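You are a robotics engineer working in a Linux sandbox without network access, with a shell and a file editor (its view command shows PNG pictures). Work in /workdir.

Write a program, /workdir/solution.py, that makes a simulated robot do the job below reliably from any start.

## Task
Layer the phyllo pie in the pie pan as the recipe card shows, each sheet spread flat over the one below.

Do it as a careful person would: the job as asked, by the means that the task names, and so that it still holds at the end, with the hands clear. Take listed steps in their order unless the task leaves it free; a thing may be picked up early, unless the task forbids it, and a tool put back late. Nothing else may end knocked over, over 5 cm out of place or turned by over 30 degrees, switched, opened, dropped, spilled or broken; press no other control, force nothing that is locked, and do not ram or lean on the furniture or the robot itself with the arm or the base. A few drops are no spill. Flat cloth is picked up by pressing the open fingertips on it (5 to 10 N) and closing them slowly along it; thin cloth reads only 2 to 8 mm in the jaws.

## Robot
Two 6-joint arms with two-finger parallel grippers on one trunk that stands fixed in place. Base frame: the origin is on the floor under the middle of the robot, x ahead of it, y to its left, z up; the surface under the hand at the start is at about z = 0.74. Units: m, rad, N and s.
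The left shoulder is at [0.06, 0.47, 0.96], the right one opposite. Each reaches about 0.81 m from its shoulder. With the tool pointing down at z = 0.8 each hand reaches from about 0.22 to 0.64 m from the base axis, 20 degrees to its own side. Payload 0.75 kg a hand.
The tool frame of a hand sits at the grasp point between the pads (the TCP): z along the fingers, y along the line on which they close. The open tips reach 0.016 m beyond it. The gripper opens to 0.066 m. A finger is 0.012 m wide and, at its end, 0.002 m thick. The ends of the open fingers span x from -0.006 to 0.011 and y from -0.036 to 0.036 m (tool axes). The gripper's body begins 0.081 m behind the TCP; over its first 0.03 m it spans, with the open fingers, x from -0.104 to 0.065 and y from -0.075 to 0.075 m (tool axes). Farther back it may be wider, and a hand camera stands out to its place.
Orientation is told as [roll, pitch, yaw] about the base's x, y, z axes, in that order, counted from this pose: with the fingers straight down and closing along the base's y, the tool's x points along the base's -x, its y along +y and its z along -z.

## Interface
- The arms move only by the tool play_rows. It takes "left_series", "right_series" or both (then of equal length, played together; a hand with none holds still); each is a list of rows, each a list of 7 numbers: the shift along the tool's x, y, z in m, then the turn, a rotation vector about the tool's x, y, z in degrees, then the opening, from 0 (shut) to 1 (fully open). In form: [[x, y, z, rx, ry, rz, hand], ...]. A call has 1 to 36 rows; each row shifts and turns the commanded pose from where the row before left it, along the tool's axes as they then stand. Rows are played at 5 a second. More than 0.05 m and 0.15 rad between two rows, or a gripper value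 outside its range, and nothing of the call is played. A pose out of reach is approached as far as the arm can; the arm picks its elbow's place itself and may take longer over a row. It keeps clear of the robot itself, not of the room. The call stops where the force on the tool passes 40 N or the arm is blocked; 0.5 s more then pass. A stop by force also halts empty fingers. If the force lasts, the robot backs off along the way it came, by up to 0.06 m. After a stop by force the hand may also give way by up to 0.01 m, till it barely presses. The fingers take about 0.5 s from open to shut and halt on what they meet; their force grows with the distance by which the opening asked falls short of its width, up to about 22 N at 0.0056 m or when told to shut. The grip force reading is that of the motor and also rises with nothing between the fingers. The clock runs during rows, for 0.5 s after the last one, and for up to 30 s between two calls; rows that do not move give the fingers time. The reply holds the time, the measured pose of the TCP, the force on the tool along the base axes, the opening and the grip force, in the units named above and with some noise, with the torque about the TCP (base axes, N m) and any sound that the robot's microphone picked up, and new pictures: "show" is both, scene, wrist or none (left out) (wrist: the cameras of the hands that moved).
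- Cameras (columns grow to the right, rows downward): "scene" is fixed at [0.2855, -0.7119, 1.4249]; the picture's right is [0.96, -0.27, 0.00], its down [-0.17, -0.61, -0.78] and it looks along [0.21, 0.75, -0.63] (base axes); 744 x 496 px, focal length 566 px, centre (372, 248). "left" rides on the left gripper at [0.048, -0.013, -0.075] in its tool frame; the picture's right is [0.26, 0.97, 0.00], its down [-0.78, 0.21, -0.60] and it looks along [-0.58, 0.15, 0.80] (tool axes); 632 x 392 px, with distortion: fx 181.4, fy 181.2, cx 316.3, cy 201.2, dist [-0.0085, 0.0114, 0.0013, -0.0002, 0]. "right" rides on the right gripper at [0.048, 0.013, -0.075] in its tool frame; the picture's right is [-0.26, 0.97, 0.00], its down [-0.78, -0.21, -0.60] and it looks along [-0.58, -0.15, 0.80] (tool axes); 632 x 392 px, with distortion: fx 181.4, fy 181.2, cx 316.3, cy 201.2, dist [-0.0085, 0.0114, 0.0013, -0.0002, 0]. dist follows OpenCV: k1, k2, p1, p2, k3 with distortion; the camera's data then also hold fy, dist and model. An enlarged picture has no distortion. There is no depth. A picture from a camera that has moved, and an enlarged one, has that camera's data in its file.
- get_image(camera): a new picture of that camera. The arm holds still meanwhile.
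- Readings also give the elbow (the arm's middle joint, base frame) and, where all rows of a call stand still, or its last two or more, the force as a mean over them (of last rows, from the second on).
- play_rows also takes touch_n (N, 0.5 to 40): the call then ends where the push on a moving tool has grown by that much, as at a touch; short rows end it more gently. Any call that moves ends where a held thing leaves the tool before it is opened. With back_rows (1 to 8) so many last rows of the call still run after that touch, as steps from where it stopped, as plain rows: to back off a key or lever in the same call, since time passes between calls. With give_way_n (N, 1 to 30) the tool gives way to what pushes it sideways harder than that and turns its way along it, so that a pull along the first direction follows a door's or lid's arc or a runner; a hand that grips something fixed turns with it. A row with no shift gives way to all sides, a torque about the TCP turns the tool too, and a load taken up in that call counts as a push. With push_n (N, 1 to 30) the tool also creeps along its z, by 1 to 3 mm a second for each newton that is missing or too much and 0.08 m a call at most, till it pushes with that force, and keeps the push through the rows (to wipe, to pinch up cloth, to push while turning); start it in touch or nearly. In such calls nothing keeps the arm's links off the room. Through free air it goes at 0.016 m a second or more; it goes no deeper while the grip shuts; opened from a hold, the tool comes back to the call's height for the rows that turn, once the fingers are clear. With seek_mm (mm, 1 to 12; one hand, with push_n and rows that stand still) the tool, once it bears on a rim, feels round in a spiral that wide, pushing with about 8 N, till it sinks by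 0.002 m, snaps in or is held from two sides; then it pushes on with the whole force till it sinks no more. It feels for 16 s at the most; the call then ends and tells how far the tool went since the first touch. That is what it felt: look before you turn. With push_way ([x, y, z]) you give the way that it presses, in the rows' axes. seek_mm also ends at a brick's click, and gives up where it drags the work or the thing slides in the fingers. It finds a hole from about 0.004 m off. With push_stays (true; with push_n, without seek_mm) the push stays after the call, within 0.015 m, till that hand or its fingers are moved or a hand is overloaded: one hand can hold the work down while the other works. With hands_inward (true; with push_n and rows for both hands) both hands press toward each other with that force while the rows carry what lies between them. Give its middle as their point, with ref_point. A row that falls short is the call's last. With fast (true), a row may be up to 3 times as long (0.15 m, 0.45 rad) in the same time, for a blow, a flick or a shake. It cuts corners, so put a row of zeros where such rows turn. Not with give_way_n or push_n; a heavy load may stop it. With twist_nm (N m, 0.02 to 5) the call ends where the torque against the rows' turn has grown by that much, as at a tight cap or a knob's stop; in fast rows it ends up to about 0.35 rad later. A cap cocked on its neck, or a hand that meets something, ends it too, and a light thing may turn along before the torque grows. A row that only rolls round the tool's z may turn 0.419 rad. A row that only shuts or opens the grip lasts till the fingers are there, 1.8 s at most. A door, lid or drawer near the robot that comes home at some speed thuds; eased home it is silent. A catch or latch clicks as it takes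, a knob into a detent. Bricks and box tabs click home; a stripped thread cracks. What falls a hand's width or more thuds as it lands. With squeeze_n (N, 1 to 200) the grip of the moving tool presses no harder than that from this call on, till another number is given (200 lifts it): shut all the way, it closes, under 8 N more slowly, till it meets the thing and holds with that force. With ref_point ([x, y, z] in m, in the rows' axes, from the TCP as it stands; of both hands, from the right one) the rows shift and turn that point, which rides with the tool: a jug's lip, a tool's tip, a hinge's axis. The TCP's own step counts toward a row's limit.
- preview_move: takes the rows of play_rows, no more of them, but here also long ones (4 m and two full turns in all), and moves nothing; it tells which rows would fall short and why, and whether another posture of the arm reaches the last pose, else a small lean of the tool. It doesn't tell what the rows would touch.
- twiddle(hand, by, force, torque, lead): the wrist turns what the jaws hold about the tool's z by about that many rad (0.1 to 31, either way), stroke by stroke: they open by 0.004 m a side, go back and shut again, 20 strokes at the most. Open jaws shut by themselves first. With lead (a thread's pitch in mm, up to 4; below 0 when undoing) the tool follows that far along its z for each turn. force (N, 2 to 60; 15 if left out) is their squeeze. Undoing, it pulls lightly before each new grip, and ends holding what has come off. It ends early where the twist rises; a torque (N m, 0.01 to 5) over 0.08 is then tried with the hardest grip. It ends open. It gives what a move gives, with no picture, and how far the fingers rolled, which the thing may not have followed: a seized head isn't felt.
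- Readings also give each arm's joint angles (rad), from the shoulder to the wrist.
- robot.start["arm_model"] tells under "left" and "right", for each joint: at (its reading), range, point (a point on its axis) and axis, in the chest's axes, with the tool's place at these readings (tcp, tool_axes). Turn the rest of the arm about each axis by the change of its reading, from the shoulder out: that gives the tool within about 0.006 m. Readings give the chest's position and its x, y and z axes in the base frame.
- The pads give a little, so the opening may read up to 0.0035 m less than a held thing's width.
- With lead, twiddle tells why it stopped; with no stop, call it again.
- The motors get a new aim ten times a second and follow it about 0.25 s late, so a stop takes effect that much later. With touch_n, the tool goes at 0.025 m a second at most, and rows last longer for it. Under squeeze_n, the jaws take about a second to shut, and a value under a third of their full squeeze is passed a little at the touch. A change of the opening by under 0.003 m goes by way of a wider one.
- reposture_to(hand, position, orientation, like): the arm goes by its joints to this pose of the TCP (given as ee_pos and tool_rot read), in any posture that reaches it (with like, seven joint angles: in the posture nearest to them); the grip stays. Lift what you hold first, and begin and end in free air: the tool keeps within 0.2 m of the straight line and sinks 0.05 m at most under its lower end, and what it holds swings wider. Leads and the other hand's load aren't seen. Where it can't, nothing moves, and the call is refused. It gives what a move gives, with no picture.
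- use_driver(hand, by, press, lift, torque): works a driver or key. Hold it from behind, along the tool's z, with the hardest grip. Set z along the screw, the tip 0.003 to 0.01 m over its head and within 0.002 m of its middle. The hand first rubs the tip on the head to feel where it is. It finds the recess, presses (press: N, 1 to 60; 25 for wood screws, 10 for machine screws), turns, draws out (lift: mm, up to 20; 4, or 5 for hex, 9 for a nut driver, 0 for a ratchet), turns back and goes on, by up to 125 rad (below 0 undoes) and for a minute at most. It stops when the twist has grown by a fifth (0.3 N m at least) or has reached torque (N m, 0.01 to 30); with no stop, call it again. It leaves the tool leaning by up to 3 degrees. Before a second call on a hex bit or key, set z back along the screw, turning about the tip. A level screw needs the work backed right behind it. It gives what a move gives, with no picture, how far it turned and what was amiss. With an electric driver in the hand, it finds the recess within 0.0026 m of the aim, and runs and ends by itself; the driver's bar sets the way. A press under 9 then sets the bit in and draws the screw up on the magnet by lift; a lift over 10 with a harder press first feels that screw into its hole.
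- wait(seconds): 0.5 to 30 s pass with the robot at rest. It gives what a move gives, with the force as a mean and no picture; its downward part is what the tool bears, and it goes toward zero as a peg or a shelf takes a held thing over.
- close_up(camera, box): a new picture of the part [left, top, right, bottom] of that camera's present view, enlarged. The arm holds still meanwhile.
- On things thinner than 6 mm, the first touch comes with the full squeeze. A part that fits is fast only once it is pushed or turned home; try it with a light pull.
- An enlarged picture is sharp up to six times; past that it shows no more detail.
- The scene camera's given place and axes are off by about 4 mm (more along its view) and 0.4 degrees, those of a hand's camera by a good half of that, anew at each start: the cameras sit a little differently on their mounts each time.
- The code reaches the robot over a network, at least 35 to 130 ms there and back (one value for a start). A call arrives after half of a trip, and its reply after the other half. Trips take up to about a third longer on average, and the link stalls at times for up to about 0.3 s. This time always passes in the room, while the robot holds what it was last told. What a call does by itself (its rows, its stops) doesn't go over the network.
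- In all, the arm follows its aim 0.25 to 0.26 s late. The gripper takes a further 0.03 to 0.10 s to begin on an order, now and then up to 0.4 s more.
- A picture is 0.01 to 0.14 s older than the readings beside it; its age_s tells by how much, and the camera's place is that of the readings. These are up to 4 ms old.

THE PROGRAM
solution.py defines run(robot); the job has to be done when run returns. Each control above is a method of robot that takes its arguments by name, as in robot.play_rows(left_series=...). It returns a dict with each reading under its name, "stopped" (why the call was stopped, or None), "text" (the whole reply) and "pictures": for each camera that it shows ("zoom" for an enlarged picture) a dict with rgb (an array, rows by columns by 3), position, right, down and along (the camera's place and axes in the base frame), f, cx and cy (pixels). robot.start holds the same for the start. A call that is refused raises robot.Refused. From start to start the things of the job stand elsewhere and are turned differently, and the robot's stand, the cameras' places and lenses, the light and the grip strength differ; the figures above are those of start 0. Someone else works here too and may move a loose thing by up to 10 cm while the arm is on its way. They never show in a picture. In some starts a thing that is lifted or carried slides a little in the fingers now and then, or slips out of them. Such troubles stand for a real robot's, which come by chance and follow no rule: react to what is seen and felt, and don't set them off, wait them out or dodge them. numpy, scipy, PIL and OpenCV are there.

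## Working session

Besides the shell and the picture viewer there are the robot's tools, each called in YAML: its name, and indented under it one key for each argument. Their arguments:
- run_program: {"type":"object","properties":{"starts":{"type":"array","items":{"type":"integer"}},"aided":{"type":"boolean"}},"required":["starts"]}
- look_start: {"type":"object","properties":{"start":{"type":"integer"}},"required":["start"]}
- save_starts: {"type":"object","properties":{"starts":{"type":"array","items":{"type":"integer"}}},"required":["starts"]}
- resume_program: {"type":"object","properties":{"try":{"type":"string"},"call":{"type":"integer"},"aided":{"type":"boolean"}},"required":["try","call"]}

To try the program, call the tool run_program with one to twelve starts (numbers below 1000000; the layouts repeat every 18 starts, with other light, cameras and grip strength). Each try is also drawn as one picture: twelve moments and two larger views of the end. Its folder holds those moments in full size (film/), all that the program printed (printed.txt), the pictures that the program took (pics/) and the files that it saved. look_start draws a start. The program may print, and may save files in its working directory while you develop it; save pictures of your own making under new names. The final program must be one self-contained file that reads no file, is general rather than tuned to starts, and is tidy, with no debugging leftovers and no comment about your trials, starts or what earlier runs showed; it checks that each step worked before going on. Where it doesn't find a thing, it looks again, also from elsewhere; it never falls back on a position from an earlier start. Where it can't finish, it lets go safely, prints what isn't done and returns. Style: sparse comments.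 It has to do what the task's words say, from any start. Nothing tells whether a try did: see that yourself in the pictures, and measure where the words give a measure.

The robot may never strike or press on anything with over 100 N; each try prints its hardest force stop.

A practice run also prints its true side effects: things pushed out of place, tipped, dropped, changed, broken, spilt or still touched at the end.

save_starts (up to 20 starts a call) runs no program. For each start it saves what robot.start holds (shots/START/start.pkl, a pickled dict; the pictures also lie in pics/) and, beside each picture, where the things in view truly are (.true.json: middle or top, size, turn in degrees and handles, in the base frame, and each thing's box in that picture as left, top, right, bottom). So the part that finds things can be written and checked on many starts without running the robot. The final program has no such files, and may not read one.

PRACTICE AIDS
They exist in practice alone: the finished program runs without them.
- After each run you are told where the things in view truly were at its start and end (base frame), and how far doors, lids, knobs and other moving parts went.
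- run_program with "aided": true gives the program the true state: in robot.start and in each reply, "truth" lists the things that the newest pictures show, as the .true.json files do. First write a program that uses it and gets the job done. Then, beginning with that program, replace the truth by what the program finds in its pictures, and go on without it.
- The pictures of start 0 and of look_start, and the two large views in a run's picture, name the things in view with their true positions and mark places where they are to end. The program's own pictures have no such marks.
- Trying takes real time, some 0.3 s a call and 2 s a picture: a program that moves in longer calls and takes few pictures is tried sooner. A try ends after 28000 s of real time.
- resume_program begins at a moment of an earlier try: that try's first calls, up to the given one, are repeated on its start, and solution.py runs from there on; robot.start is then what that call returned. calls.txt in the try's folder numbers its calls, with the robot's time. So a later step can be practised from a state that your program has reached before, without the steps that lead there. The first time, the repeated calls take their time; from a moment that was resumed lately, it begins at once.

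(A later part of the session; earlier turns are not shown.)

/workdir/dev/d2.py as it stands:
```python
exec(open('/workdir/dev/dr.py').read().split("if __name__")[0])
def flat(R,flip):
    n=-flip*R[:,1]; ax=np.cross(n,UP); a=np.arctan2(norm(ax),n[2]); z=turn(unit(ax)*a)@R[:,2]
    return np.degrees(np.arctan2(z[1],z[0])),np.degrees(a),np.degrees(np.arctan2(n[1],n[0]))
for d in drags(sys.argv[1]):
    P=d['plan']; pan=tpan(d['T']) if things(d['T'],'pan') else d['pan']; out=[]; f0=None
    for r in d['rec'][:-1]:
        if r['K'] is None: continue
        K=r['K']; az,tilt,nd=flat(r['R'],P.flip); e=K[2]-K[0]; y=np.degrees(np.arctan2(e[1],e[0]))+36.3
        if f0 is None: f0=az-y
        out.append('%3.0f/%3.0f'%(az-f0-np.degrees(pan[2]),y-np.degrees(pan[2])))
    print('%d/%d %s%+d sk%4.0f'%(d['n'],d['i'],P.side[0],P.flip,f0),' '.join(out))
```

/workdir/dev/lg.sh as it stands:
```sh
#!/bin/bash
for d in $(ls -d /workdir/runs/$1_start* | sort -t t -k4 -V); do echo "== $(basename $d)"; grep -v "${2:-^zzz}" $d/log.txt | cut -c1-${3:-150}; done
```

run_program:
  starts: [36,37,38,39,40,41,42,43,44,45,47,48]
  aided: true

```text
start 36: the program ran to its end; ended at 254 s after 170 calls; force stops 0; side effects: none; picture: runs/025_start36/film.png
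truly, at the start (base frame, m): half phyllo sheet middle [0.427, -0.329, 0.77], its own corners [[0.341, -0.206, 0.763], [0.284, -0.375, 0.763], [0.514, -0.452, 0.77], [0.57, -0.283, 0.77]], 100% lying open; half phyllo sheet middle [0.438, -0.296, 0.77], its own corners [[0.352, -0.173, 0.762], [0.295, -0.342, 0.763], [0.525, -0.419, 0.771], [0.581, -0.25, 0.77]], 100% lying open; half phyllo sheet middle [0.449, -0.263, 0.77], its own corners [[0.363, -0.14, 0.762], [0.306, -0.309, 0.764], [0.536, -0.385, 0.771], [0.592, -0.217, 0.77]], 100% lying open; butter pat middle [0.549, 0.219, 0.753], turned -139.0 degrees; butter pat middle [0.591, 0.323, 0.749], turned 65.0 degrees; feta slice middle [0.331, 0.189, 0.745], turned 46.0 degrees; feta slice middle [0.307, 0.293, 0.745], turned -49.0 degrees; pie pan middle [0.462, -0.002, 0.752], turned -89.0 degrees; filling board middle [0.48, 0.272, 0.744], turned -65.0 degrees; dough board middle [0.457, -0.302, 0.755], turned -109.0 degrees
truly, at the end (base frame, m): half phyllo sheet middle [0.462, 0.004, 0.758], its own corners [[0.34, 0.088, 0.754], [0.348, -0.088, 0.745], [0.586, -0.076, 0.744], [0.58, 0.093, 0.745]], 99% lying open; half phyllo sheet middle [0.457, -0.001, 0.749], its own corners [[0.336, 0.087, 0.744], [0.337, -0.09, 0.744], [0.578, -0.089, 0.744], [0.578, 0.086, 0.745]], 100% lying open; half phyllo sheet middle [0.468, 0.005, 0.744], its own corners [[0.34, 0.083, 0.744], [0.355, -0.094, 0.744], [0.597, -0.073, 0.744], [0.582, 0.104, 0.744]], 100% lying open; pie pan middle [0.462, -0.002, 0.752], turned -89.0 degrees

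start 37: the program ran to its end; ended at 257 s after 162 calls; force stops 0; side effects: none; picture: runs/025_start37/film.png
truly, at the start (base frame, m): half phyllo sheet middle [0.375, -0.255, 0.77], its own corners [[0.277, -0.142, 0.763], [0.238, -0.316, 0.763], [0.474, -0.368, 0.77], [0.513, -0.195, 0.77]], 100% lying open; half phyllo sheet middle [0.382, -0.221, 0.77], its own corners [[0.285, -0.108, 0.762], [0.245, -0.281, 0.763], [0.481, -0.334, 0.771], [0.52, -0.161, 0.77]], 100% lying open; half phyllo sheet middle [0.39, -0.187, 0.77], its own corners [[0.292, -0.074, 0.762], [0.253, -0.247, 0.764], [0.489, -0.3, 0.771], [0.528, -0.126, 0.77]], 100% lying open; butter pat middle [0.505, 0.251, 0.745], turned -68.0 degrees; butter pat middle [0.462, 0.521, 0.75], turned -144.0 degrees; feta slice middle [0.348, 0.401, 0.753], turned 136.0 degrees; feta slice middle [0.341, 0.512, 0.753], turned 45.0 degrees; pie pan middle [0.414, 0.084, 0.752], turned -95.0 degrees; filling board middle [0.377, 0.412, 0.744], turned -94.0 degrees; dough board middle [0.402, -0.225, 0.755], turned -103.0 degrees; recipe card middle [0.729, 0.039, 0.873], turned -84.0 degrees
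truly, at the end (base frame, m): half phyllo sheet middle [0.415, 0.084, 0.76], its own corners [[0.317, 0.195, 0.758], [0.284, 0.023, 0.778], [0.515, -0.025, 0.744], [0.548, 0.145, 0.745]], 100% lying open; half phyllo sheet middle [0.415, 0.093, 0.749], its own corners [[0.316, 0.202, 0.762], [0.277, 0.033, 0.744], [0.515, -0.018, 0.744], [0.551, 0.153, 0.745]], 100% lying open; half phyllo sheet middle [0.424, 0.097, 0.745], its own corners [[0.303, 0.184, 0.746], [0.304, 0.007, 0.744], [0.547, 0.009, 0.744], [0.543, 0.183, 0.76]], 100% lying open; pie pan middle [0.414, 0.084, 0.752], turned -95.0 degrees

start 38: the program ran to its end; ended at 252 s after 162 calls; force stops 0; side effects: none; picture: runs/025_start38/film.png
truly, at the start (base frame, m): half phyllo sheet middle [0.453, -0.386, 0.77], its own corners [[0.371, -0.26, 0.763], [0.309, -0.427, 0.763], [0.535, -0.512, 0.77], [0.598, -0.345, 0.77]], 100% lying open; half phyllo sheet middle [0.465, -0.353, 0.77], its own corners [[0.384, -0.228, 0.762], [0.321, -0.394, 0.763], [0.548, -0.479, 0.771], [0.61, -0.312, 0.77]], 100% lying open; half phyllo sheet middle [0.477, -0.32, 0.77], its own corners [[0.396, -0.195, 0.762], [0.333, -0.361, 0.764], [0.56, -0.446, 0.771], [0.622, -0.28, 0.77]], 100% lying open; butter pat middle [0.304, 0.285, 0.745], turned 121.0 degrees; butter pat middle [0.556, 0.135, 0.753], turned 13.0 degrees; feta slice middle [0.357, 0.146, 0.751], turned -82.0 degrees; feta slice middle [0.428, 0.342, 0.75], turned -125.0 degrees; pie pan middle [0.455, -0.034, 0.752], turned -90.0 degrees; dough board middle [0.484, -0.36, 0.755], turned -111.0 degrees; filling board middle [0.489, 0.208, 0.744], turned -97.0 degrees; recipe card middle [0.777, -0.123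, 0.873], turned -95.0 degrees
truly, at the end (base frame, m): half phyllo sheet middle [0.464, -0.023, 0.76], its own corners [[0.341, 0.057, 0.752], [0.348, -0.114, 0.745], [0.588, -0.101, 0.744], [0.577, 0.07, 0.744]], 99% lying open; half phyllo sheet middle [0.458, -0.026, 0.749], its own corners [[0.335, 0.059, 0.753], [0.339, -0.116, 0.745], [0.58, -0.111, 0.745], [0.577, 0.064, 0.744]], 100% lying open; half phyllo sheet middle [0.458, -0.034, 0.744], its own corners [[0.339, 0.058, 0.747], [0.335, -0.12, 0.744], [0.578, -0.126, 0.744], [0.582, 0.052, 0.744]], 100% lying open; pie pan middle [0.455, -0.034, 0.752], turned -90.0 degrees

start 39: the program ran to its end; ended at 286 s after 180 calls; force stops 0; side effects: none; picture: runs/025_start39/film.png
truly, at the start (base frame, m): half phyllo sheet middle [0.517, -0.382, 0.77], its own corners [[0.376, -0.333, 0.763], [0.429, -0.503, 0.763], [0.66, -0.431, 0.77], [0.607, -0.261, 0.77]], 100% lying open; half phyllo sheet middle [0.507, -0.349, 0.77], its own corners [[0.366, -0.299, 0.762], [0.418, -0.469, 0.763], [0.649, -0.398, 0.771], [0.597, -0.228, 0.77]], 100% lying open; half phyllo sheet middle [0.497, -0.315, 0.77], its own corners [[0.356, -0.266, 0.762], [0.408, -0.436, 0.764], [0.639, -0.364, 0.771], [0.586, -0.194, 0.77]], 100% lying open; butter pat middle [0.624, 0.325, 0.753], turned 116.0 degrees; butter pat middle [0.519, 0.259, 0.753], turned 132.0 degrees; feta slice middle [0.625, 0.245, 0.753], turned 126.0 degrees; feta slice middle [0.362, 0.304, 0.745], turned -155.0 degrees; pie pan middle [0.516, -0.031, 0.752], turned -88.0 degrees; dough board middle [0.526, -0.343, 0.755], turned -73.0 degrees; filling board middle [0.553, 0.24, 0.744], turned -85.0 degrees
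truly, at the end (base frame, m): half phyllo sheet middle [0.525, -0.024, 0.758], its own corners [[0.404, 0.061, 0.753], [0.409, -0.112, 0.745], [0.647, -0.106, 0.744], [0.644, 0.063, 0.745]], 99% lying open; half phyllo sheet middle [0.531, -0.034, 0.75], its own corners [[0.385, -0.002, 0.749], [0.457, -0.149, 0.776], [0.657, -0.075, 0.746], [0.605, 0.082, 0.767]], 100% lying open; half phyllo sheet middle [0.507, -0.04, 0.745], its own corners [[0.399, 0.062, 0.752], [0.379, -0.113, 0.755], [0.616, -0.136, 0.762], [0.638, 0.035, 0.744]], 100% lying open; pie pan middle [0.516, -0.031, 0.752], turned -88.0 degrees

start 40: the program ran to its end; ended at 273 s after 164 calls; force stops 0; side effects: none; picture: runs/025_start40/film.png
truly, at the start (base frame, m): half phyllo sheet middle [0.448, -0.257, 0.77], its own corners [[0.317, -0.184, 0.763], [0.339, -0.36, 0.763], [0.579, -0.33, 0.77], [0.557, -0.153, 0.77]], 100% lying open; half phyllo sheet middle [0.443, -0.222, 0.77], its own corners [[0.313, -0.149, 0.762], [0.335, -0.325, 0.763], [0.575, -0.295, 0.771], [0.553, -0.119, 0.77]], 100% lying open; half phyllo sheet middle [0.439, -0.187, 0.77], its own corners [[0.309, -0.114, 0.762], [0.331, -0.291, 0.764], [0.571, -0.26, 0.771], [0.548, -0.084, 0.77]], 100% lying open; butter pat middle [0.503, 0.251, 0.753], turned 78.0 degrees; butter pat middle [0.529, 0.296, 0.753], turned 130.0 degrees; feta slice middle [0.575, 0.424, 0.753], turned 29.0 degrees; feta slice middle [0.314, 0.313, 0.745], turned 118.0 degrees; pie pan middle [0.451, 0.083, 0.752], turned -92.0 degrees; dough board middle [0.463, -0.22, 0.755], turned -83.0 degrees; filling board middle [0.486, 0.369, 0.744], turned -123.0 degrees
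truly, at the end (base frame, m): half phyllo sheet middle [0.444, 0.094, 0.758], its own corners [[0.326, 0.183, 0.755], [0.323, 0.01, 0.745], [0.563, 0.005, 0.752], [0.566, 0.178, 0.75]], 100% lying open; half phyllo sheet middle [0.44, 0.088, 0.749], its own corners [[0.325, 0.181, 0.755], [0.316, 0.005, 0.744], [0.557, -0.005, 0.744], [0.565, 0.17, 0.746]], 100% lying open; half phyllo sheet middle [0.455, 0.096, 0.745], its own corners [[0.331, 0.18, 0.749], [0.338, 0.002, 0.744], [0.58, 0.012, 0.744], [0.573, 0.186, 0.757]], 100% lying open; pie pan middle [0.451, 0.083, 0.752], turned -92.0 degrees

start 41: the program ran to its end; ended at 272 s after 172 calls; force stops 0; side effects: none; picture: runs/025_start41/film.png
truly, at the start (base frame, m): half phyllo sheet middle [0.387, -0.363, 0.77], its own corners [[0.263, -0.279, 0.763], [0.27, -0.457, 0.763], [0.512, -0.447, 0.77], [0.504, -0.269, 0.77]], 100% lying open; half phyllo sheet middle [0.385, -0.328, 0.77], its own corners [[0.262, -0.244, 0.762], [0.269, -0.422, 0.763], [0.51, -0.412, 0.771], [0.503, -0.234, 0.77]], 100% lying open; half phyllo sheet middle [0.384, -0.293, 0.77], its own corners [[0.26, -0.209, 0.762], [0.267, -0.387, 0.764], [0.509, -0.377, 0.771], [0.501, -0.199, 0.77]], 100% lying open; butter pat middle [0.285, 0.137, 0.745], turned -105.0 degrees; butter pat middle [0.582, 0.34, 0.753], turned -33.0 degrees; feta slice middle [0.321, 0.291, 0.745], turned -64.0 degrees; feta slice middle [0.578, 0.145, 0.753], turned -166.0 degrees; pie pan middle [0.472, -0.051, 0.752], turned -90.0 degrees; dough board middle [0.405, -0.327, 0.755], turned -88.0 degrees; filling board middle [0.511, 0.243, 0.744], turned -91.0 degrees
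truly, at the end (base frame, m): half phyllo sheet middle [0.483, -0.055, 0.758], its own corners [[0.375, 0.044, 0.756], [0.353, -0.124, 0.744], [0.59, -0.157, 0.744], [0.608, 0.018, 0.757]], 100% lying open; half phyllo sheet middle [0.489, -0.043, 0.75], its own corners [[0.372, 0.046, 0.757], [0.367, -0.13, 0.744], [0.608, -0.135, 0.751], [0.609, 0.043, 0.757]], 100% lying open; half phyllo sheet middle [0.501, -0.039, 0.746], its own corners [[0.378, 0.044, 0.744], [0.384, -0.132, 0.744], [0.618, -0.123, 0.764], [0.614, 0.055, 0.761]], 100% lying open; pie pan middle [0.472, -0.051, 0.752], turned -90.0 degrees

start 42: the program ran to its end; ended at 250 s after 162 calls; force stops 0; side effects: none; picture: runs/025_start42/film.png
truly, at the start (base frame, m): half phyllo sheet middle [0.429, -0.298, 0.77], its own corners [[0.354, -0.169, 0.763], [0.284, -0.333, 0.763], [0.506, -0.428, 0.77], [0.576, -0.264, 0.77]], 100% lying open; half phyllo sheet middle [0.443, -0.266, 0.77], its own corners [[0.368, -0.137, 0.762], [0.297, -0.301, 0.763], [0.52, -0.396, 0.771], [0.59, -0.232, 0.77]], 100% lying open; half phyllo sheet middle [0.457, -0.234, 0.77], its own corners [[0.381, -0.105, 0.762], [0.311, -0.268, 0.764], [0.533, -0.364, 0.771], [0.603, -0.2, 0.77]], 100% lying open; butter pat middle [0.442, 0.459, 0.745], turned -168.0 degrees; butter pat middle [0.336, 0.234, 0.745], turned -144.0 degrees; feta slice middle [0.513, 0.338, 0.753], turned 178.0 degrees; feta slice middle [0.306, 0.332, 0.745], turned -75.0 degrees; pie pan middle [0.418, 0.052, 0.752], turned -89.0 degrees; filling board middle [0.511, 0.304, 0.744], turned -94.0 degrees; dough board middle [0.461, -0.274, 0.755], turned -113.0 degrees
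truly, at the end (base frame, m): half phyllo sheet middle [0.401, 0.05, 0.759], its own corners [[0.287, 0.145, 0.76], [0.278, -0.031, 0.771], [0.518, -0.04, 0.745], [0.527, 0.126, 0.745]], 99% lying open; half phyllo sheet middle [0.407, 0.062, 0.748], its own corners [[0.281, 0.143, 0.746], [0.292, -0.034, 0.745], [0.533, -0.018, 0.745], [0.523, 0.156, 0.744]], 100% lying open; half phyllo sheet middle [0.407, 0.045, 0.744], its own corners [[0.285, 0.133, 0.747], [0.286, -0.045, 0.745], [0.529, -0.043, 0.744], [0.528, 0.135, 0.744]], 100% lying open; pie pan middle [0.418, 0.052, 0.752], turned -89.0 degrees

start 43: the program ran to its end; ended at 308 s after 185 calls; force stops 0; side effects: none; picture: runs/025_start43/film.png
truly, at the start (base frame, m): half phyllo sheet middle [0.467, -0.316, 0.77], its own corners [[0.326, -0.266, 0.763], [0.378, -0.436, 0.763], [0.609, -0.366, 0.77], [0.558, -0.196, 0.77]], 100% lying open; half phyllo sheet middle [0.457, -0.283, 0.77], its own corners [[0.317, -0.232, 0.762], [0.367, -0.403, 0.763], [0.599, -0.333, 0.771], [0.548, -0.163, 0.77]], 100% lying open; half phyllo sheet middle [0.447, -0.249, 0.77], its own corners [[0.306, -0.199, 0.762], [0.357, -0.369, 0.764], [0.589, -0.299, 0.771], [0.538, -0.129, 0.77]], 100% lying open; butter pat middle [0.365, 0.248, 0.745], turned 52.0 degrees; butter pat middle [0.49, 0.256, 0.753], turned -131.0 degrees; feta slice middle [0.443, 0.485, 0.745], turned 97.0 degrees; feta slice middle [0.648, 0.344, 0.75], turned -1.0 degrees; pie pan middle [0.434, 0.039, 0.752], turned -84.0 degrees; filling board middle [0.524, 0.347, 0.744], turned -82.0 degrees; dough board middle [0.476, -0.277, 0.755], turned -73.0 degrees
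truly, at the end (base frame, m): half phyllo sheet middle [0.425, 0.041, 0.759], its own corners [[0.298, 0.108, 0.784], [0.32, -0.06, 0.744], [0.554, -0.032, 0.75], [0.534, 0.139, 0.745]], 99% lying open; half phyllo sheet middle [0.43, 0.049, 0.749], its own corners [[0.301, 0.115, 0.765], [0.325, -0.057, 0.744], [0.563, -0.019, 0.745], [0.537, 0.154, 0.745]], 100% lying open; half phyllo sheet middle [0.436, 0.046, 0.745], its own corners [[0.306, 0.108, 0.762], [0.332, -0.063, 0.744], [0.571, -0.021, 0.744], [0.54, 0.155, 0.744]], 100% lying open; pie pan middle [0.434, 0.039, 0.752], turned -84.0 degrees

start 44: the program ran to its end; ended at 97 s after 71 calls; force stops 0; side effects: none; picture: runs/025_start44/film.png
truly, at the start (base frame, m): half phyllo sheet middle [0.523, -0.358, 0.77], its own corners [[0.407, -0.262, 0.763], [0.397, -0.44, 0.763], [0.639, -0.454, 0.77], [0.649, -0.276, 0.77]], 100% lying open; half phyllo sheet middle [0.525, -0.323, 0.77], its own corners [[0.41, -0.227, 0.762], [0.399, -0.405, 0.763], [0.641, -0.419, 0.771], [0.651, -0.241, 0.77]], 100% lying open; half phyllo sheet middle [0.526, -0.288, 0.77], its own corners [[0.412, -0.192, 0.762], [0.401, -0.37, 0.764], [0.643, -0.384, 0.771], [0.653, -0.206, 0.77]], 100% lying open; butter pat middle [0.358, 0.191, 0.75], turned -44.0 degrees; butter pat middle [0.405, 0.131, 0.753], turned -3.0 degrees; feta slice middle [0.404, 0.354, 0.75], turned 81.0 degrees; feta slice middle [0.526, 0.308, 0.753], turned -128.0 degrees; pie pan middle [0.506, -0.039, 0.752], turned -92.0 degrees; dough board middle [0.545, -0.324, 0.755], turned -93.0 degrees; filling board middle [0.469, 0.235, 0.744], turned -81.0 degrees
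truly, at the end (base frame, m): half phyllo sheet middle [0.523, -0.358, 0.77], its own corners [[0.407, -0.262, 0.763], [0.397, -0.439, 0.763], [0.639, -0.454, 0.77], [0.649, -0.276, 0.77]], 100% lying open; half phyllo sheet middle [0.525, -0.322, 0.77], its own corners [[0.41, -0.226, 0.763], [0.399, -0.404, 0.764], [0.641, -0.418, 0.771], [0.651, -0.24, 0.77]], 100% lying open; half phyllo sheet middle [0.52, -0.037, 0.745], its own corners [[0.398, 0.049, 0.752], [0.4, -0.128, 0.744], [0.642, -0.122, 0.748], [0.639, 0.056, 0.744]], 100% lying open; butter pat middle [0.357, 0.19, 0.75], turned -45.0 degrees; butter pat middle [0.461, -0.036, 0.749], turned 13.0 degrees; feta slice middle [0.404, 0.354, 0.75], turned 81.0 degrees; feta slice middle [0.525, 0.306, 0.753], turned -129.0 degrees; pie pan middle [0.506, -0.039, 0.752], turned -92.0 degrees
Stopped: cannot see the butter. Not done: butter, sheet, feta, sheet.

start 45: the program ran to its end; ended at 266 s after 166 calls; force stops 0; side effects: none; picture: runs/025_start45/film.png
truly, at the start (base frame, m): half phyllo sheet middle [0.419, -0.274, 0.77], its own corners [[0.321, -0.162, 0.763], [0.283, -0.336, 0.763], [0.519, -0.387, 0.77], [0.557, -0.213, 0.77]], 100% lying open; half phyllo sheet middle [0.427, -0.24, 0.77], its own corners [[0.328, -0.128, 0.762], [0.29, -0.302, 0.763], [0.527, -0.353, 0.771], [0.564, -0.179, 0.77]], 100% lying open; half phyllo sheet middle [0.434, -0.206, 0.77], its own corners [[0.336, -0.094, 0.762], [0.298, -0.267, 0.764], [0.534, -0.319, 0.771], [0.572, -0.145, 0.77]], 100% lying open; butter pat middle [0.422, 0.287, 0.753], turned 123.0 degrees; butter pat middle [0.341, 0.454, 0.749], turned 131.0 degrees; feta slice middle [0.561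, 0.405, 0.75], turned 12.0 degrees; feta slice middle [0.541, 0.29, 0.753], turned 178.0 degrees; pie pan middle [0.492, 0.047, 0.752], turned -89.0 degrees; dough board middle [0.446, -0.244, 0.755], turned -102.0 degrees; filling board middle [0.45, 0.359, 0.744], turned -75.0 degrees
truly, at the end (base frame, m): half phyllo sheet middle [0.494, 0.062, 0.76], its own corners [[0.37, 0.146, 0.762], [0.38, -0.03, 0.745], [0.615, -0.02, 0.744], [0.609, 0.152, 0.745]], 100% lying open; half phyllo sheet middle [0.489, 0.059, 0.749], its own corners [[0.369, 0.143, 0.762], [0.371, -0.032, 0.745], [0.613, -0.025, 0.744], [0.608, 0.15, 0.744]], 100% lying open; half phyllo sheet middle [0.483, 0.051, 0.745], its own corners [[0.359, 0.129, 0.762], [0.369, -0.047, 0.744], [0.612, -0.028, 0.744], [0.597, 0.15, 0.744]], 100% lying open; pie pan middle [0.492, 0.047, 0.752], turned -89.0 degrees

start 47: the program ran to its end; ended at 263 s after 164 calls; force stops 0; side effects: none; picture: runs/025_start47/film.png
truly, at the start (base frame, m): half phyllo sheet middle [0.527, -0.33, 0.77], its own corners [[0.388, -0.275, 0.763], [0.433, -0.447, 0.763], [0.667, -0.385, 0.77], [0.622, -0.213, 0.77]], 100% lying open; half phyllo sheet middle [0.518, -0.297, 0.77], its own corners [[0.379, -0.241, 0.762], [0.424, -0.413, 0.763], [0.658, -0.352, 0.771], [0.613, -0.179, 0.77]], 100% lying open; half phyllo sheet middle [0.509, -0.263, 0.77], its own corners [[0.37, -0.207, 0.762], [0.415, -0.379, 0.764], [0.649, -0.318, 0.771], [0.604, -0.146, 0.77]], 100% lying open; butter pat middle [0.554, 0.422, 0.745], turned 11.0 degrees; butter pat middle [0.571, 0.327, 0.753], turned 43.0 degrees; feta slice middle [0.344, 0.305, 0.745], turned -21.0 degrees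; feta slice middle [0.44, 0.23, 0.753], turned 20.0 degrees; pie pan middle [0.472, 0.032, 0.752], turned -88.0 degrees; filling board middle [0.5, 0.27, 0.744], turned -90.0 degrees; dough board middle [0.538, -0.291, 0.755], turned -75.0 degrees
truly, at the end (base frame, m): half phyllo sheet middle [0.482, 0.037, 0.759], its own corners [[0.349, 0.102, 0.755], [0.379, -0.066, 0.745], [0.611, -0.031, 0.745], [0.585, 0.143, 0.745]], 100% lying open; half phyllo sheet middle [0.472, 0.037, 0.749], its own corners [[0.344, 0.111, 0.745], [0.361, -0.063, 0.745], [0.601, -0.04, 0.745], [0.583, 0.137, 0.744]], 100% lying open; half phyllo sheet middle [0.473, 0.033, 0.744], its own corners [[0.339, 0.101, 0.744], [0.368, -0.074, 0.744], [0.607, -0.035, 0.744], [0.579, 0.14, 0.744]], 100% lying open; pie pan middle [0.472, 0.032, 0.752], turned -88.0 degrees

start 48: the program ran to its end; ended at 273 s after 166 calls; force stops 0; side effects: none; picture: runs/025_start48/film.png
truly, at the start (base frame, m): half phyllo sheet middle [0.41, -0.205, 0.77], its own corners [[0.315, -0.09, 0.763], [0.271, -0.262, 0.763], [0.505, -0.321, 0.77], [0.549, -0.149, 0.77]], 100% lying open; half phyllo sheet middle [0.418, -0.171, 0.77], its own corners [[0.324, -0.056, 0.762], [0.28, -0.228, 0.763], [0.514, -0.287, 0.771], [0.558, -0.115, 0.77]], 100% lying open; half phyllo sheet middle [0.427, -0.137, 0.77], its own corners [[0.332, -0.022, 0.762], [0.288, -0.194, 0.764], [0.523, -0.254, 0.771], [0.566, -0.081, 0.77]], 100% lying open; butter pat middle [0.361, 0.54, 0.753], turned -16.0 degrees; butter pat middle [0.265, 0.289, 0.745], turned -98.0 degrees; feta slice middle [0.438, 0.557, 0.753], turned 153.0 degrees; feta slice middle [0.423, 0.345,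 0.751], turned -144.0 degrees; pie pan middle [0.4, 0.123, 0.752], turned 90.0 degrees; dough board middle [0.438, -0.176, 0.755], turned -104.0 degrees; filling board middle [0.398, 0.458, 0.744], turned -76.0 degrees; recipe card middle [0.726, 0.161, 0.873], turned -84.0 degrees
truly, at the end (base frame, m): half phyllo sheet middle [0.401, 0.125, 0.766], its own corners [[0.289, 0.214, 0.804], [0.275, 0.044, 0.758], [0.516, 0.033, 0.744], [0.528, 0.205, 0.763]], 100% lying open; half phyllo sheet middle [0.399, 0.125, 0.755], its own corners [[0.285, 0.204, 0.795], [0.275, 0.041, 0.744], [0.518, 0.035, 0.744], [0.521, 0.21, 0.756]], 98% lying open; half phyllo sheet middle [0.405, 0.146, 0.749], its own corners [[0.361, 0.167, 0.762], [0.333, 0.053, 0.744], [0.514, 0.071, 0.744], [0.498, 0.237, 0.77]], 73% lying open; pie pan middle [0.4, 0.123, 0.752], turned 90.0 degrees
```

```bash
cd /workdir && dev/lg.sh 025 '^zzz' 140
```

```text
== 025_start36
room pan 0,1,0 board ? mat ?
sheet r+1 c  6 s6,45 g-2,40 e14,40 w 1.4
   widths 1.4 1.4 1.4 1.4 1.4 19.2
  => LAID open 1.00 short 0 mid -1,5 yaw 3 z [0 0 0 0] t 44
butter 0 c-3 pitch 80 w 32.6
  OUTLOOK 1
  => PUT [-47   0   5] tilt 0 out 0.00
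butter 14 c-2 pitch 68 w 33.0
  => PUT [58  4  5] tilt 0 out 0.63
sheet r+1 c  4 s-10,40 g-2,40 e14,35 w 1.7
   widths 1.7 1.7 1.7 1.7 1.7 19.9
  => LAID open 1.00 short -3 mid -4,0 yaw -1 z [8 0 0 1] t 152
feta 0 c-3 pitch 80 w 39.3
  => PUT [-48   1  16] tilt 1 out 0.08
feta 0 c-1 pitch 60 w 39.6
  => PUT [54 -1 16] tilt 0 out 0.08
sheet r+1 c  4 s-10,40 g-2,40 e14,35 w 1.5
   widths 1.5 1.5 1.5 1.5 1.5 19.5
  => LAID open 0.99 short -8 mid 2,6 yaw 1 z [10  1  0  1] t 254
end t 254
== 025_start37
room pan 4,-5,-1 board ? mat ?
sheet l+1 c 55 s-50,58 g-66,51 e-58,40 w 1.7
   widths 1.7 1.7 1.7 1.7 1.7 20.2
  => LAID open 1.00 short -3 mid 9,13 yaw 5 z [ 2  0  0 16] t 47
butter 0 c-3 pitch 90 w 32.6
  => PUT [-50   1   5] tilt 0 out 0.61
butter 12 c-3 pitch 84 w 32.8
  => PUT [49  3  5] tilt 0 out 0.62
sheet l+1 c  8 s-74,45 g-74,40 e-66,45 w 1.5
   widths 1.5 1.5 1.5 1.5 1.5 20.2
  => LAID open 1.00 short -3 mid 1,4 yaw -5 z [3 0 0 1] t 151
feta 0 c-3 pitch 90 w 38.9
  => PUT [-49   2  16] tilt 1 out 0.08
feta 0 c-3 pitch 90 w 38.8
  => PUT [46 -5 16] tilt 1 out 0.08
sheet l+1 c  7 s-74,40 g-82,35 e-74,30 w 1.4
   widths 1.4 1.4 1.4 1.4 1.4 20.1
  => LAID open 1.00 short -7 mid 2,1 yaw -7 z [14 34  0  1] t 257
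end t 257
== 025_start38
room pan 8,0,-1 board ? mat ?
sheet r+1 c  5 s6,35 g6,30 e30,40 w 1.6
   widths 1.6 1.6 1.6 1.6 1.6 20.1
  => LAID open 1.00 short 0 mid 4,-1 yaw -2 z [1 0 0 0] t 43
butter 0 c-3 pitch 80 w 32.6
  => PUT [-48   3   5] tilt 0 out 0.63
butter 0 c-1 pitch 60 w 33.1
  => PUT [49  7  5] tilt 0 out 0.62
   look p OK sup 0.56 err 2,0,-2 pan 2,0,-2 tw [-0.3  1.1 -0.4] sh [ 1 -3 -2]
sheet r+1 c  4 s-18,35 g-2,40 e14,35 w 1.6
   widths 1.6 1.6 1.6 1.6 1.6 19.3
  => LAID open 1.00 short -2 mid 4,6 yaw 0 z [7 1 0 0] t 147
feta 7 c-3 pitch 79 w 40.6
  => PUT [-53   0  16] tilt 0 out 0.08
feta 7 c-1 pitch 60 w 39.9
  => PUT [54  6 16] tilt 0 out 0.08
   look p OK sup 0.52 err 3,1,-3 pan 3,1,-3 tw [-0.2  0.6 -0. ] sh [ 3 -4 -3]
sheet r+1 c  4 s-18,35 g-2,40 e14,35 w 1.4
   widths 1.4 1.4 1.4 1.5 1.5 20.0
  => LAID open 0.99 short -6 mid 8,12 yaw 3 z [8 1 0 0] t 252
end t 252
== 025_start39
room pan 9,-1,-2 board ? mat ?
sheet r-1 c  7 s-10,40 g-10,40 e-26,40 w 1.2
   widths 1.2 0.9 0.9 0.9 0.9 19.8
  => LAID open 1.00 short -5 mid -9,-8 yaw -8 z [ 8 11 22  0] t 48
butter 0 c-2 pitch 70 w 32.5
  => PUT [-55  -2   5] tilt 0 out 0.55
   look b BAD sup 0.00 err 91,39,-3 pan 1,0,-1 tw [-0.1 -1.4  0. ] sh [1 2 3]
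butter 0 MISSED w 65.7
  => PUT [-55  -2   5] tilt 0 out 0.03
   look b OK sup 0.42 err 18,2,-2 pan 2,0,-1 tw [-1.   0.4 -0.2] sh [0 2 0]
butter 0 c1 pitch 45 w 32.2
  => PUT [39 11  5] tilt 0 out 0.56
   look p OK sup 0.57 err 1,4,-3 pan 1,4,-3 tw [-0.5  2.4  1.1] sh [ 2 -6 -4]
sheet r+1 c  7 s-18,40 g-10,40 e-26,35 w 1.5
   widths 1.5 1.5 1.5 1.5 1.5 19.4
  => LAID open 1.00 short -2 mid 5,12 yaw 2 z [11  1  0  0] t 171
feta 0 c-2 pitch 70 w 38.3
  OUTLOOK 1
  => PUT [-49  -4  16] tilt 1 out 0.00
feta 0 c0 pitch 45 w 39.1
  => PUT [56  2 16] tilt 1 out 0.08
   look p OK sup 0.54 err 4,1,-4 pan 4,1,-4 tw [-1.3  3.2  0.2] sh [ 1 -5 -4]
sheet r+1 c  8 s-18,40 g-10,40 e-26,40 w 1.4
   widths 1.4 1.4 1.4 1.4 1.4 19.7
  => LAID open 0.99 short -8 mid 10,7 yaw -1 z [9 1 0 1] t 286
end t 286
== 025_start40
room pan -2,8,1 board ? mat ?
sheet l+1 c 12 s-74,51 g-74,45 e-82,40 w 1.6
   widths 1.6 1.6 1.6 1.6 1.6 19.7
  => LAID open 1.00 short 0 mid 5,12 yaw 3 z [5 0 0 7] t 46
butter 0 c-3 pitch 90 w 32.6
  => PUT [-56  -4   5] tilt 0 out 0.62
butter 0 c-3 pitch 90 w 32.9
  => PUT [48  5  5] tilt 0 out 0.62
sheet l+1 c 10 s-66,45 g-74,45 e-82,40 w 1.5
   widths 1.5 1.5 1.5 1.5 1.5 19.2
  => LAID open 1.00 short -3 mid -9,7 yaw -2 z [14  0  0  3] t 153
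feta 0 c-3 pitch 90 w 40.5
  => PUT [47  2 16] tilt 1 out 0.08
feta 0 c-3 pitch 90 w 40.0
  => PUT [-49   3  16] tilt 0 out 0.08
sheet l+1 c 13 s-66,40 g-74,40 e-82,40 w 1.5
   widths 1.5 1.6 1.4 1.4 1.4 19.6
  => LAID open 1.00 short -4 mid -7,11 yaw 1 z [11  1  8  6] t 272
end t 272
== 025_start41
room pan 9,-6,-2 board ? mat ?
sheet r+1 c 76 s-90,51 g46,73 e6,40 w 1.5
   widths 1.5 1.5 1.5 1.5 1.5 20.1
  => LAID open 1.00 short -4 mid 18,13 yaw 1 z [16  0  8  0] t 45
   look b OK sup 0.56 err 0,5,-0 pan 2,-5,-2 tw [-2.1  1.9 -6. ] sh [2 2 3]
butter 0 c-2 pitch 70 w 33.1
  => PUT [-43  -9   5] tilt 0 out 0.63
butter 0 c0 pitch 52 w 32.8
  => PUT [45 13  5] tilt 0 out 0.63
sheet r+1 c 85 s-82,58 g46,73 e6,35 w 1.4
   widths 1.4 1.4 1.4 1.4 1.4 20.1
  => LAID open 1.00 short -6 mid 17,8 yaw 0 z [12  0 10 11] t 150
   look f BAD sup 0.11 err -18,-75,-1 pan 4,-6,-2 tw [-1.8  0.4 -7.1] sh [3 2 1]
feta 0 MISSED w 65.9
  => PUT [106 196   9] tilt 0 out 0.01
feta 0 c-2 pitch 70 w 41.0
   MSG 121 30close stopped in row 4 (left hand): the held thing left the tool; the commanded pose is now the measured one stopped in row 4 (
  => PUT [-52  10  16] tilt 2 out 0.08
feta 0 c-0 pitch 52 w 39.0
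  => PUT [52 14 16] tilt 0 out 0.08
sheet r+1 c 69 s-82,58 g-34,73 e-26,51 w 1.4
   widths 1.4 1.4 1.4 1.4 1.4 20.1
  => LAID open 1.00 short -8 mid 10,-4 yaw -7 z [12  0  0 13] t 272
end t 272
== 025_start42
room pan -6,1,0 board ? mat ?
sheet r+1 c 17 s14,35 g6,30 e54,65 w 1.7
   widths 1.7 1.7 1.7 1.4 1.4 19.6
  => LAID open 1.00 short 0 mid -11,-7 yaw -1 z [2 1 1 0] t 43
butter 0 c-3 pitch 90 w 33.1
  => PUT [-49   3   5] tilt 0 out 0.61
butter 0 c-3 pitch 90 w 32.5
  => PUT [50  1  5] tilt 0 out 0.63
sheet l+1 c 10 s-26,45 g-34,40 e-10,65 w 1.5
   widths 1.5 1.5 1.5 1.5 1.5 20.2
  => LAID open 1.00 short -3 mid -11,11 yaw 2 z [2 1 1 0] t 146
feta 0 c-3 pitch 90 w 40.3
  => PUT [-46   2  16] tilt 0 out 0.09
feta 0 c-3 pitch 90 w 41.1
  => PUT [49  0 16] tilt 0 out 0.08
sheet r+1 c 14 s-10,40 g-2,30 e38,65 w 1.2
   widths 1.2 1.2 1.2 1.2 1.2 19.6
  => LAID open 0.99 short -11 mid -16,-2 yaw -4 z [16 27  1  1] t 250
end t 250
== 025_start43
room pan -3,-2,-1 board ? mat ?
sheet r+1 c 23 s-58,51 g-2,51 e-2,65 w 1.6
   widths 1.6 1.3 1.3 1.3 1.2 19.5
  => LAID open 1.00 short -5 mid 4,6 yaw 6 z [18  0  0  1] t 47
butter 0 c-3 pitch 90 w 32.7
  => PUT [-48   3   5] tilt 0 out 0.60
butter 0 c-3 pitch 80 w 32.1
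  => PUT [48  4  5] tilt 0 out 0.61
sheet r+1 c 19 s-10,58 g-10,45 e-10,65 w 1.4
   widths 1.4 1.4 1.4 1.4 1.4 19.3
  => LAID open 1.00 short -5 mid -3,10 yaw 4 z [21  1  1  4] t 153
   look f BAD sup 0.06 err -79,-61,-1 pan -2,0,-0 tw [-1.6  1.1  1.1] sh [1 0 0]
feta 0 MISSED w 65.7
  => PUT [247 281   6] tilt 9 out 0.01
   MSG 119 30close stopped in row 6 (left hand): the held thing left the tool; the commanded pose is now the measured one stopped in row 6 (
feta 0 MISSED w 30.0
  => PUT [247 281   6] tilt 9 out 0.01
feta 0 c-3 pitch 90 w 38.1
  => PUT [-48   6  16] tilt 0 out 0.08
feta 9 c16 pitch 59 w 39.7
  => PUT [42 -1 16] tilt 0 out 0.07
sheet r+1 c 15 s-10,51 g-2,45 e-10,58 w 1.3
   widths 1.3 1.3 1.3 1.3 1.3 19.8
  => LAID open 0.99 short -7 mid -7,1 yaw 1 z [40  0  6  1] t 307
end t 307
== 025_start44
room pan 8,2,1 board ? mat ?
sheet r-1 c  4 s-10,35 g-2,40 e-2,40 w 1.5
   widths 1.5 1.5 1.5 1.5 1.5 19.7
  => LAID open 1.00 short 0 mid 6,4 yaw 5 z [6 0 0 0] t 48
butter 0 c-2 pitch 70 w 32.4
Stopped: cannot see the butter. Not done: butter, sheet, feta, sheet.
end t 96
== 025_start45
room pan 12,15,1 board ? mat ?
sheet l-1 c 11 s-2,45 g-10,45 e6,45 w 1.3
   widths 1.3 1.3 1.3 1.3 1.3 19.6
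  => LAID open 1.00 short -3 mid -7,4 yaw 4 z [17  0  0  0] t 44
butter 11 c-3 pitch 90 w 32.9
  => PUT [-46   4   5] tilt 0 out 0.61
butter 0 c-2 pitch 70 w 32.6
  => PUT [49  8  5] tilt 0 out 0.61
sheet l+1 c  9 s-58,51 g-74,45 e-58,35 w 1.6
   widths 1.6 1.6 1.6 1.6 1.6 19.2
  => LAID open 1.00 short -6 mid -2,12 yaw 1 z [23  1  1  0] t 150
feta 0 c-3 pitch 89 w 39.2
  => PUT [-49   8  16] tilt 0 out 0.12
feta 11 c-2 pitch 69 w 40.7
  => PUT [50 11 16] tilt 0 out 0.09
sheet l+1 c 12 s-74,40 g-74,40 e-58,35 w 1.5
   widths 1.5 1.5 1.5 1.5 1.5 19.6
  => LAID open 1.00 short -7 mid 2,15 yaw 1 z [18  1  0  1] t 266
end t 266
== 025_start47
room pan 4,3,-2 board ? mat ?
sheet r+1 c 10 s-2,40 g6,35 e-2,45 w 1.4
   widths 1.4 1.4 1.4 1.4 1.4 20.0
  => LAID open 1.00 short -1 mid 5,9 yaw 5 z [2 0 0 7] t 44
butter 0 c-3 pitch 90 w 32.4
  => PUT [-59  -1   5] tilt 0 out 0.62
butter 0 c-2 pitch 70 w 32.2
  => PUT [40  1  5] tilt 0 out 0.62
   look p OK sup 0.59 err -3,4,-2 pan -3,4,-2 tw [-1.4  1.8  2.4] sh [ 3 -4 -5]
sheet r+1 c 11 s-2,35 g6,40 e-2,45 w 1.0
   widths 1.0 0.8 0.8 0.7 0.7 19.8
  => LAID open 1.00 short -5 mid 4,7 yaw 5 z [1 1 1 7] t 149
feta 0 c-3 pitch 90 w 41.2
  => PUT [-56   3  16] tilt 0 out 0.08
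feta 0 c-2 pitch 70 w 38.2
  => PUT [45  0 16] tilt 0 out 0.08
sheet r-1 c  8 s-2,35 g-2,30 e-10,40 w 1.1
   widths 1.1 1.1 1.1 1.1 1.1 20.2
  => LAID open 1.00 short -7 mid 9,5 yaw 7 z [11  1  1  1] t 263
end t 263
== 025_start48
room pan -3,1,-1 board ? mat ?
sheet l-1 c 22 s-2,58 g-34,51 e-18,73 w 1.5
   widths 1.5 1.5 1.5 1.5 1.5 20.0
  => LAID open 0.77 short -89 mid 7,14 yaw 12 z [19  4  0 28] t 45
butter 0 c-3 pitch 90 w 32.5
  => PUT [-51   0   6] tilt 1 out 0.59
butter 0 c-3 pitch 90 w 32.3
  => PUT [53  3  5] tilt 0 out 0.62
sheet l+1 c 12 s-66,58 g-74,45 e-58,35 w 1.3
   widths 1.3 1.3 1.1 1.1 1.1 19.8
  => LAID open 0.99 short -5 mid 1,2 yaw -1 z [49  0  0  0] t 159
   look f OK sup 0.58 err -8,3,-5 pan 2,2,-0 tw [-0.6  6.8  3.6] sh [-2 -4 -1]
feta 7 c-3 pitch 87 w 40.7
  => PUT [-49  -4  16] tilt 1 out 0.09
feta 0 c-3 pitch 90 w 38.3
  => PUT [49  0 16] tilt 0 out 0.08
sheet l+1 c  6 s-66,40 g-66,40 e-50,35 w 1.2
   widths 1.2 1.2 1.2 1.2 1.2 19.8
  => LAID open 1.00 short -4 mid 2,1 yaw -2 z [60 14  0 19] t 273
end t 273
```

```bash
cd /workdir && python dev/d2.py 025
```

```text
36/0 r+1 sk -11 -18/-18 -23/-28  -7/-11  -2/  2  -1/  3  -1/  3
36/1 r+1 sk -10 -19/-19 -24/-31  -7/-14  -2/ -2  -1/ -1  -1/ -0
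36/2 r+1 sk -11 -18/-18 -23/-21  -6/ -5  -1/  1   0/  3   0/  2
37/0 l+1 sk -58  -8/ -8 -22/-27 -11/-22  -1/ -3  -2/  6  -2/  5
37/1 l+1 sk -65 -10/-10 -22/-42  -6/-20  -1/-10  -1/ -5  -1/ -5
37/2 l+1 sk -72 -10/-10 -23/-43 -13/-29  -3/-15  -4/ -7  -4/ -7
38/0 r+1 sk  -2 -20/-20 -21/-33  -6/-19  -1/ -8   1/ -1   1/ -2
38/1 r+1 sk -11 -20/-20 -24/-26  -8/-18  -4/ -2  -2/  0  -2/  1
38/2 r+1 sk -12 -18/-18 -22/-14  -6/ -3  -2/  0  -1/  3  -0/  4
39/0 r-1 sk -17  15/ 15 -20/-56  -5/-50  -0/-26  -0/ -9   0/ -8
39/1 r+1 sk -18  16/ 16 -20/-15  -4/ -4  -0/  1   1/  2   1/  2
39/2 r+1 sk -14  12/ 12 -24/-19  -9/ -5  -5/ -3  -5/ -1  -4/ -0
40/0 l+1 sk -64   8/  8 -22/-22  -6/-11  -0/ -1  -1/  3  -2/  3
40/1 l+1 sk -64   9/  9 -21/-21  -5/-16  -0/ -3  -1/ -2  -1/ -2
40/2 l+1 sk -67  11/ 11 -18/-16  -3/ -5   3/  0   2/  1   2/  1
41/0 r+1 sk   3  -3/ -3 -28/-20 -11/ -2  -5/  1  -5/  1  -4/  1
41/1 r+1 sk   3  -5/ -5 -29/-25 -13/ -8  -6/ -1  -5/ -0  -5/ -1
41/2 r+1 sk -36  -0/ -0 -19/-33   2/ -6   5/ -4   5/ -6   6/ -7
42/0 r+1 sk  -0 -24/-24 -21/-30  -8/-16  -1/ -2   3/ -1   2/ -1
42/1 l+1 sk -34 -24/-24 -23/-28  -8/-14  -0/  1  -0/  3  -0/  3
42/2 r+1 sk  -4 -26/-26 -24/-36  -5/-18  -2/ -4  -2/ -4  -2/ -3
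43/0 r+1 sk -12  11/ 11 -17/ -3  -3/  2   1/  4   1/  2   1/  5
43/1 r+1 sk -16  10/ 10 -19/-11  -4/ -0  -1/ -1   1/  2   1/  3
43/2 r+1 sk -12  11/ 11 -16/ -5  -3/  1   2/ -1  -0/ -0  -1/  2
44/0 r-1 sk -14   4/  4 -16/ -8  -1/  5   3/  7   4/  6   4/  5
45/0 l-1 sk -16 -12/-12 -17/-19  -1/ -8   3/  3   3/  4   3/  4
45/1 l+1 sk -62 -15/-15 -21/-23 -11/-28  -0/ -4  -1/  0  -2/  0
45/2 l+1 sk -63 -16/-16 -21/-29 -11/-19  -0/  3  -2/  1  -2/  1
47/0 r+1 sk  -3  14/ 14 -18/-10  -3/ -1   2/  5   2/  5   2/  6
47/1 r+1 sk  -5  13/ 13 -17/-19  -2/ -5   3/  1   3/  4   3/  5
47/2 r-1 sk -11  15/ 15 -16/-23  -1/-12   5/  4   5/  7   5/  7
48/0 l-1 sk -34 -15/-15 -18/-15  -7/ -3   0/ 19  -1/ 12  -0/ 10
48/1 l+1 sk -67 -12/-12 -18/-24  -2/-13   2/ -3   1/ -1   1/ -1
48/2 l+1 sk -60 -15/-15 -20/-27  -5/-16   1/ -2  -0/ -2  -0/ -2
```

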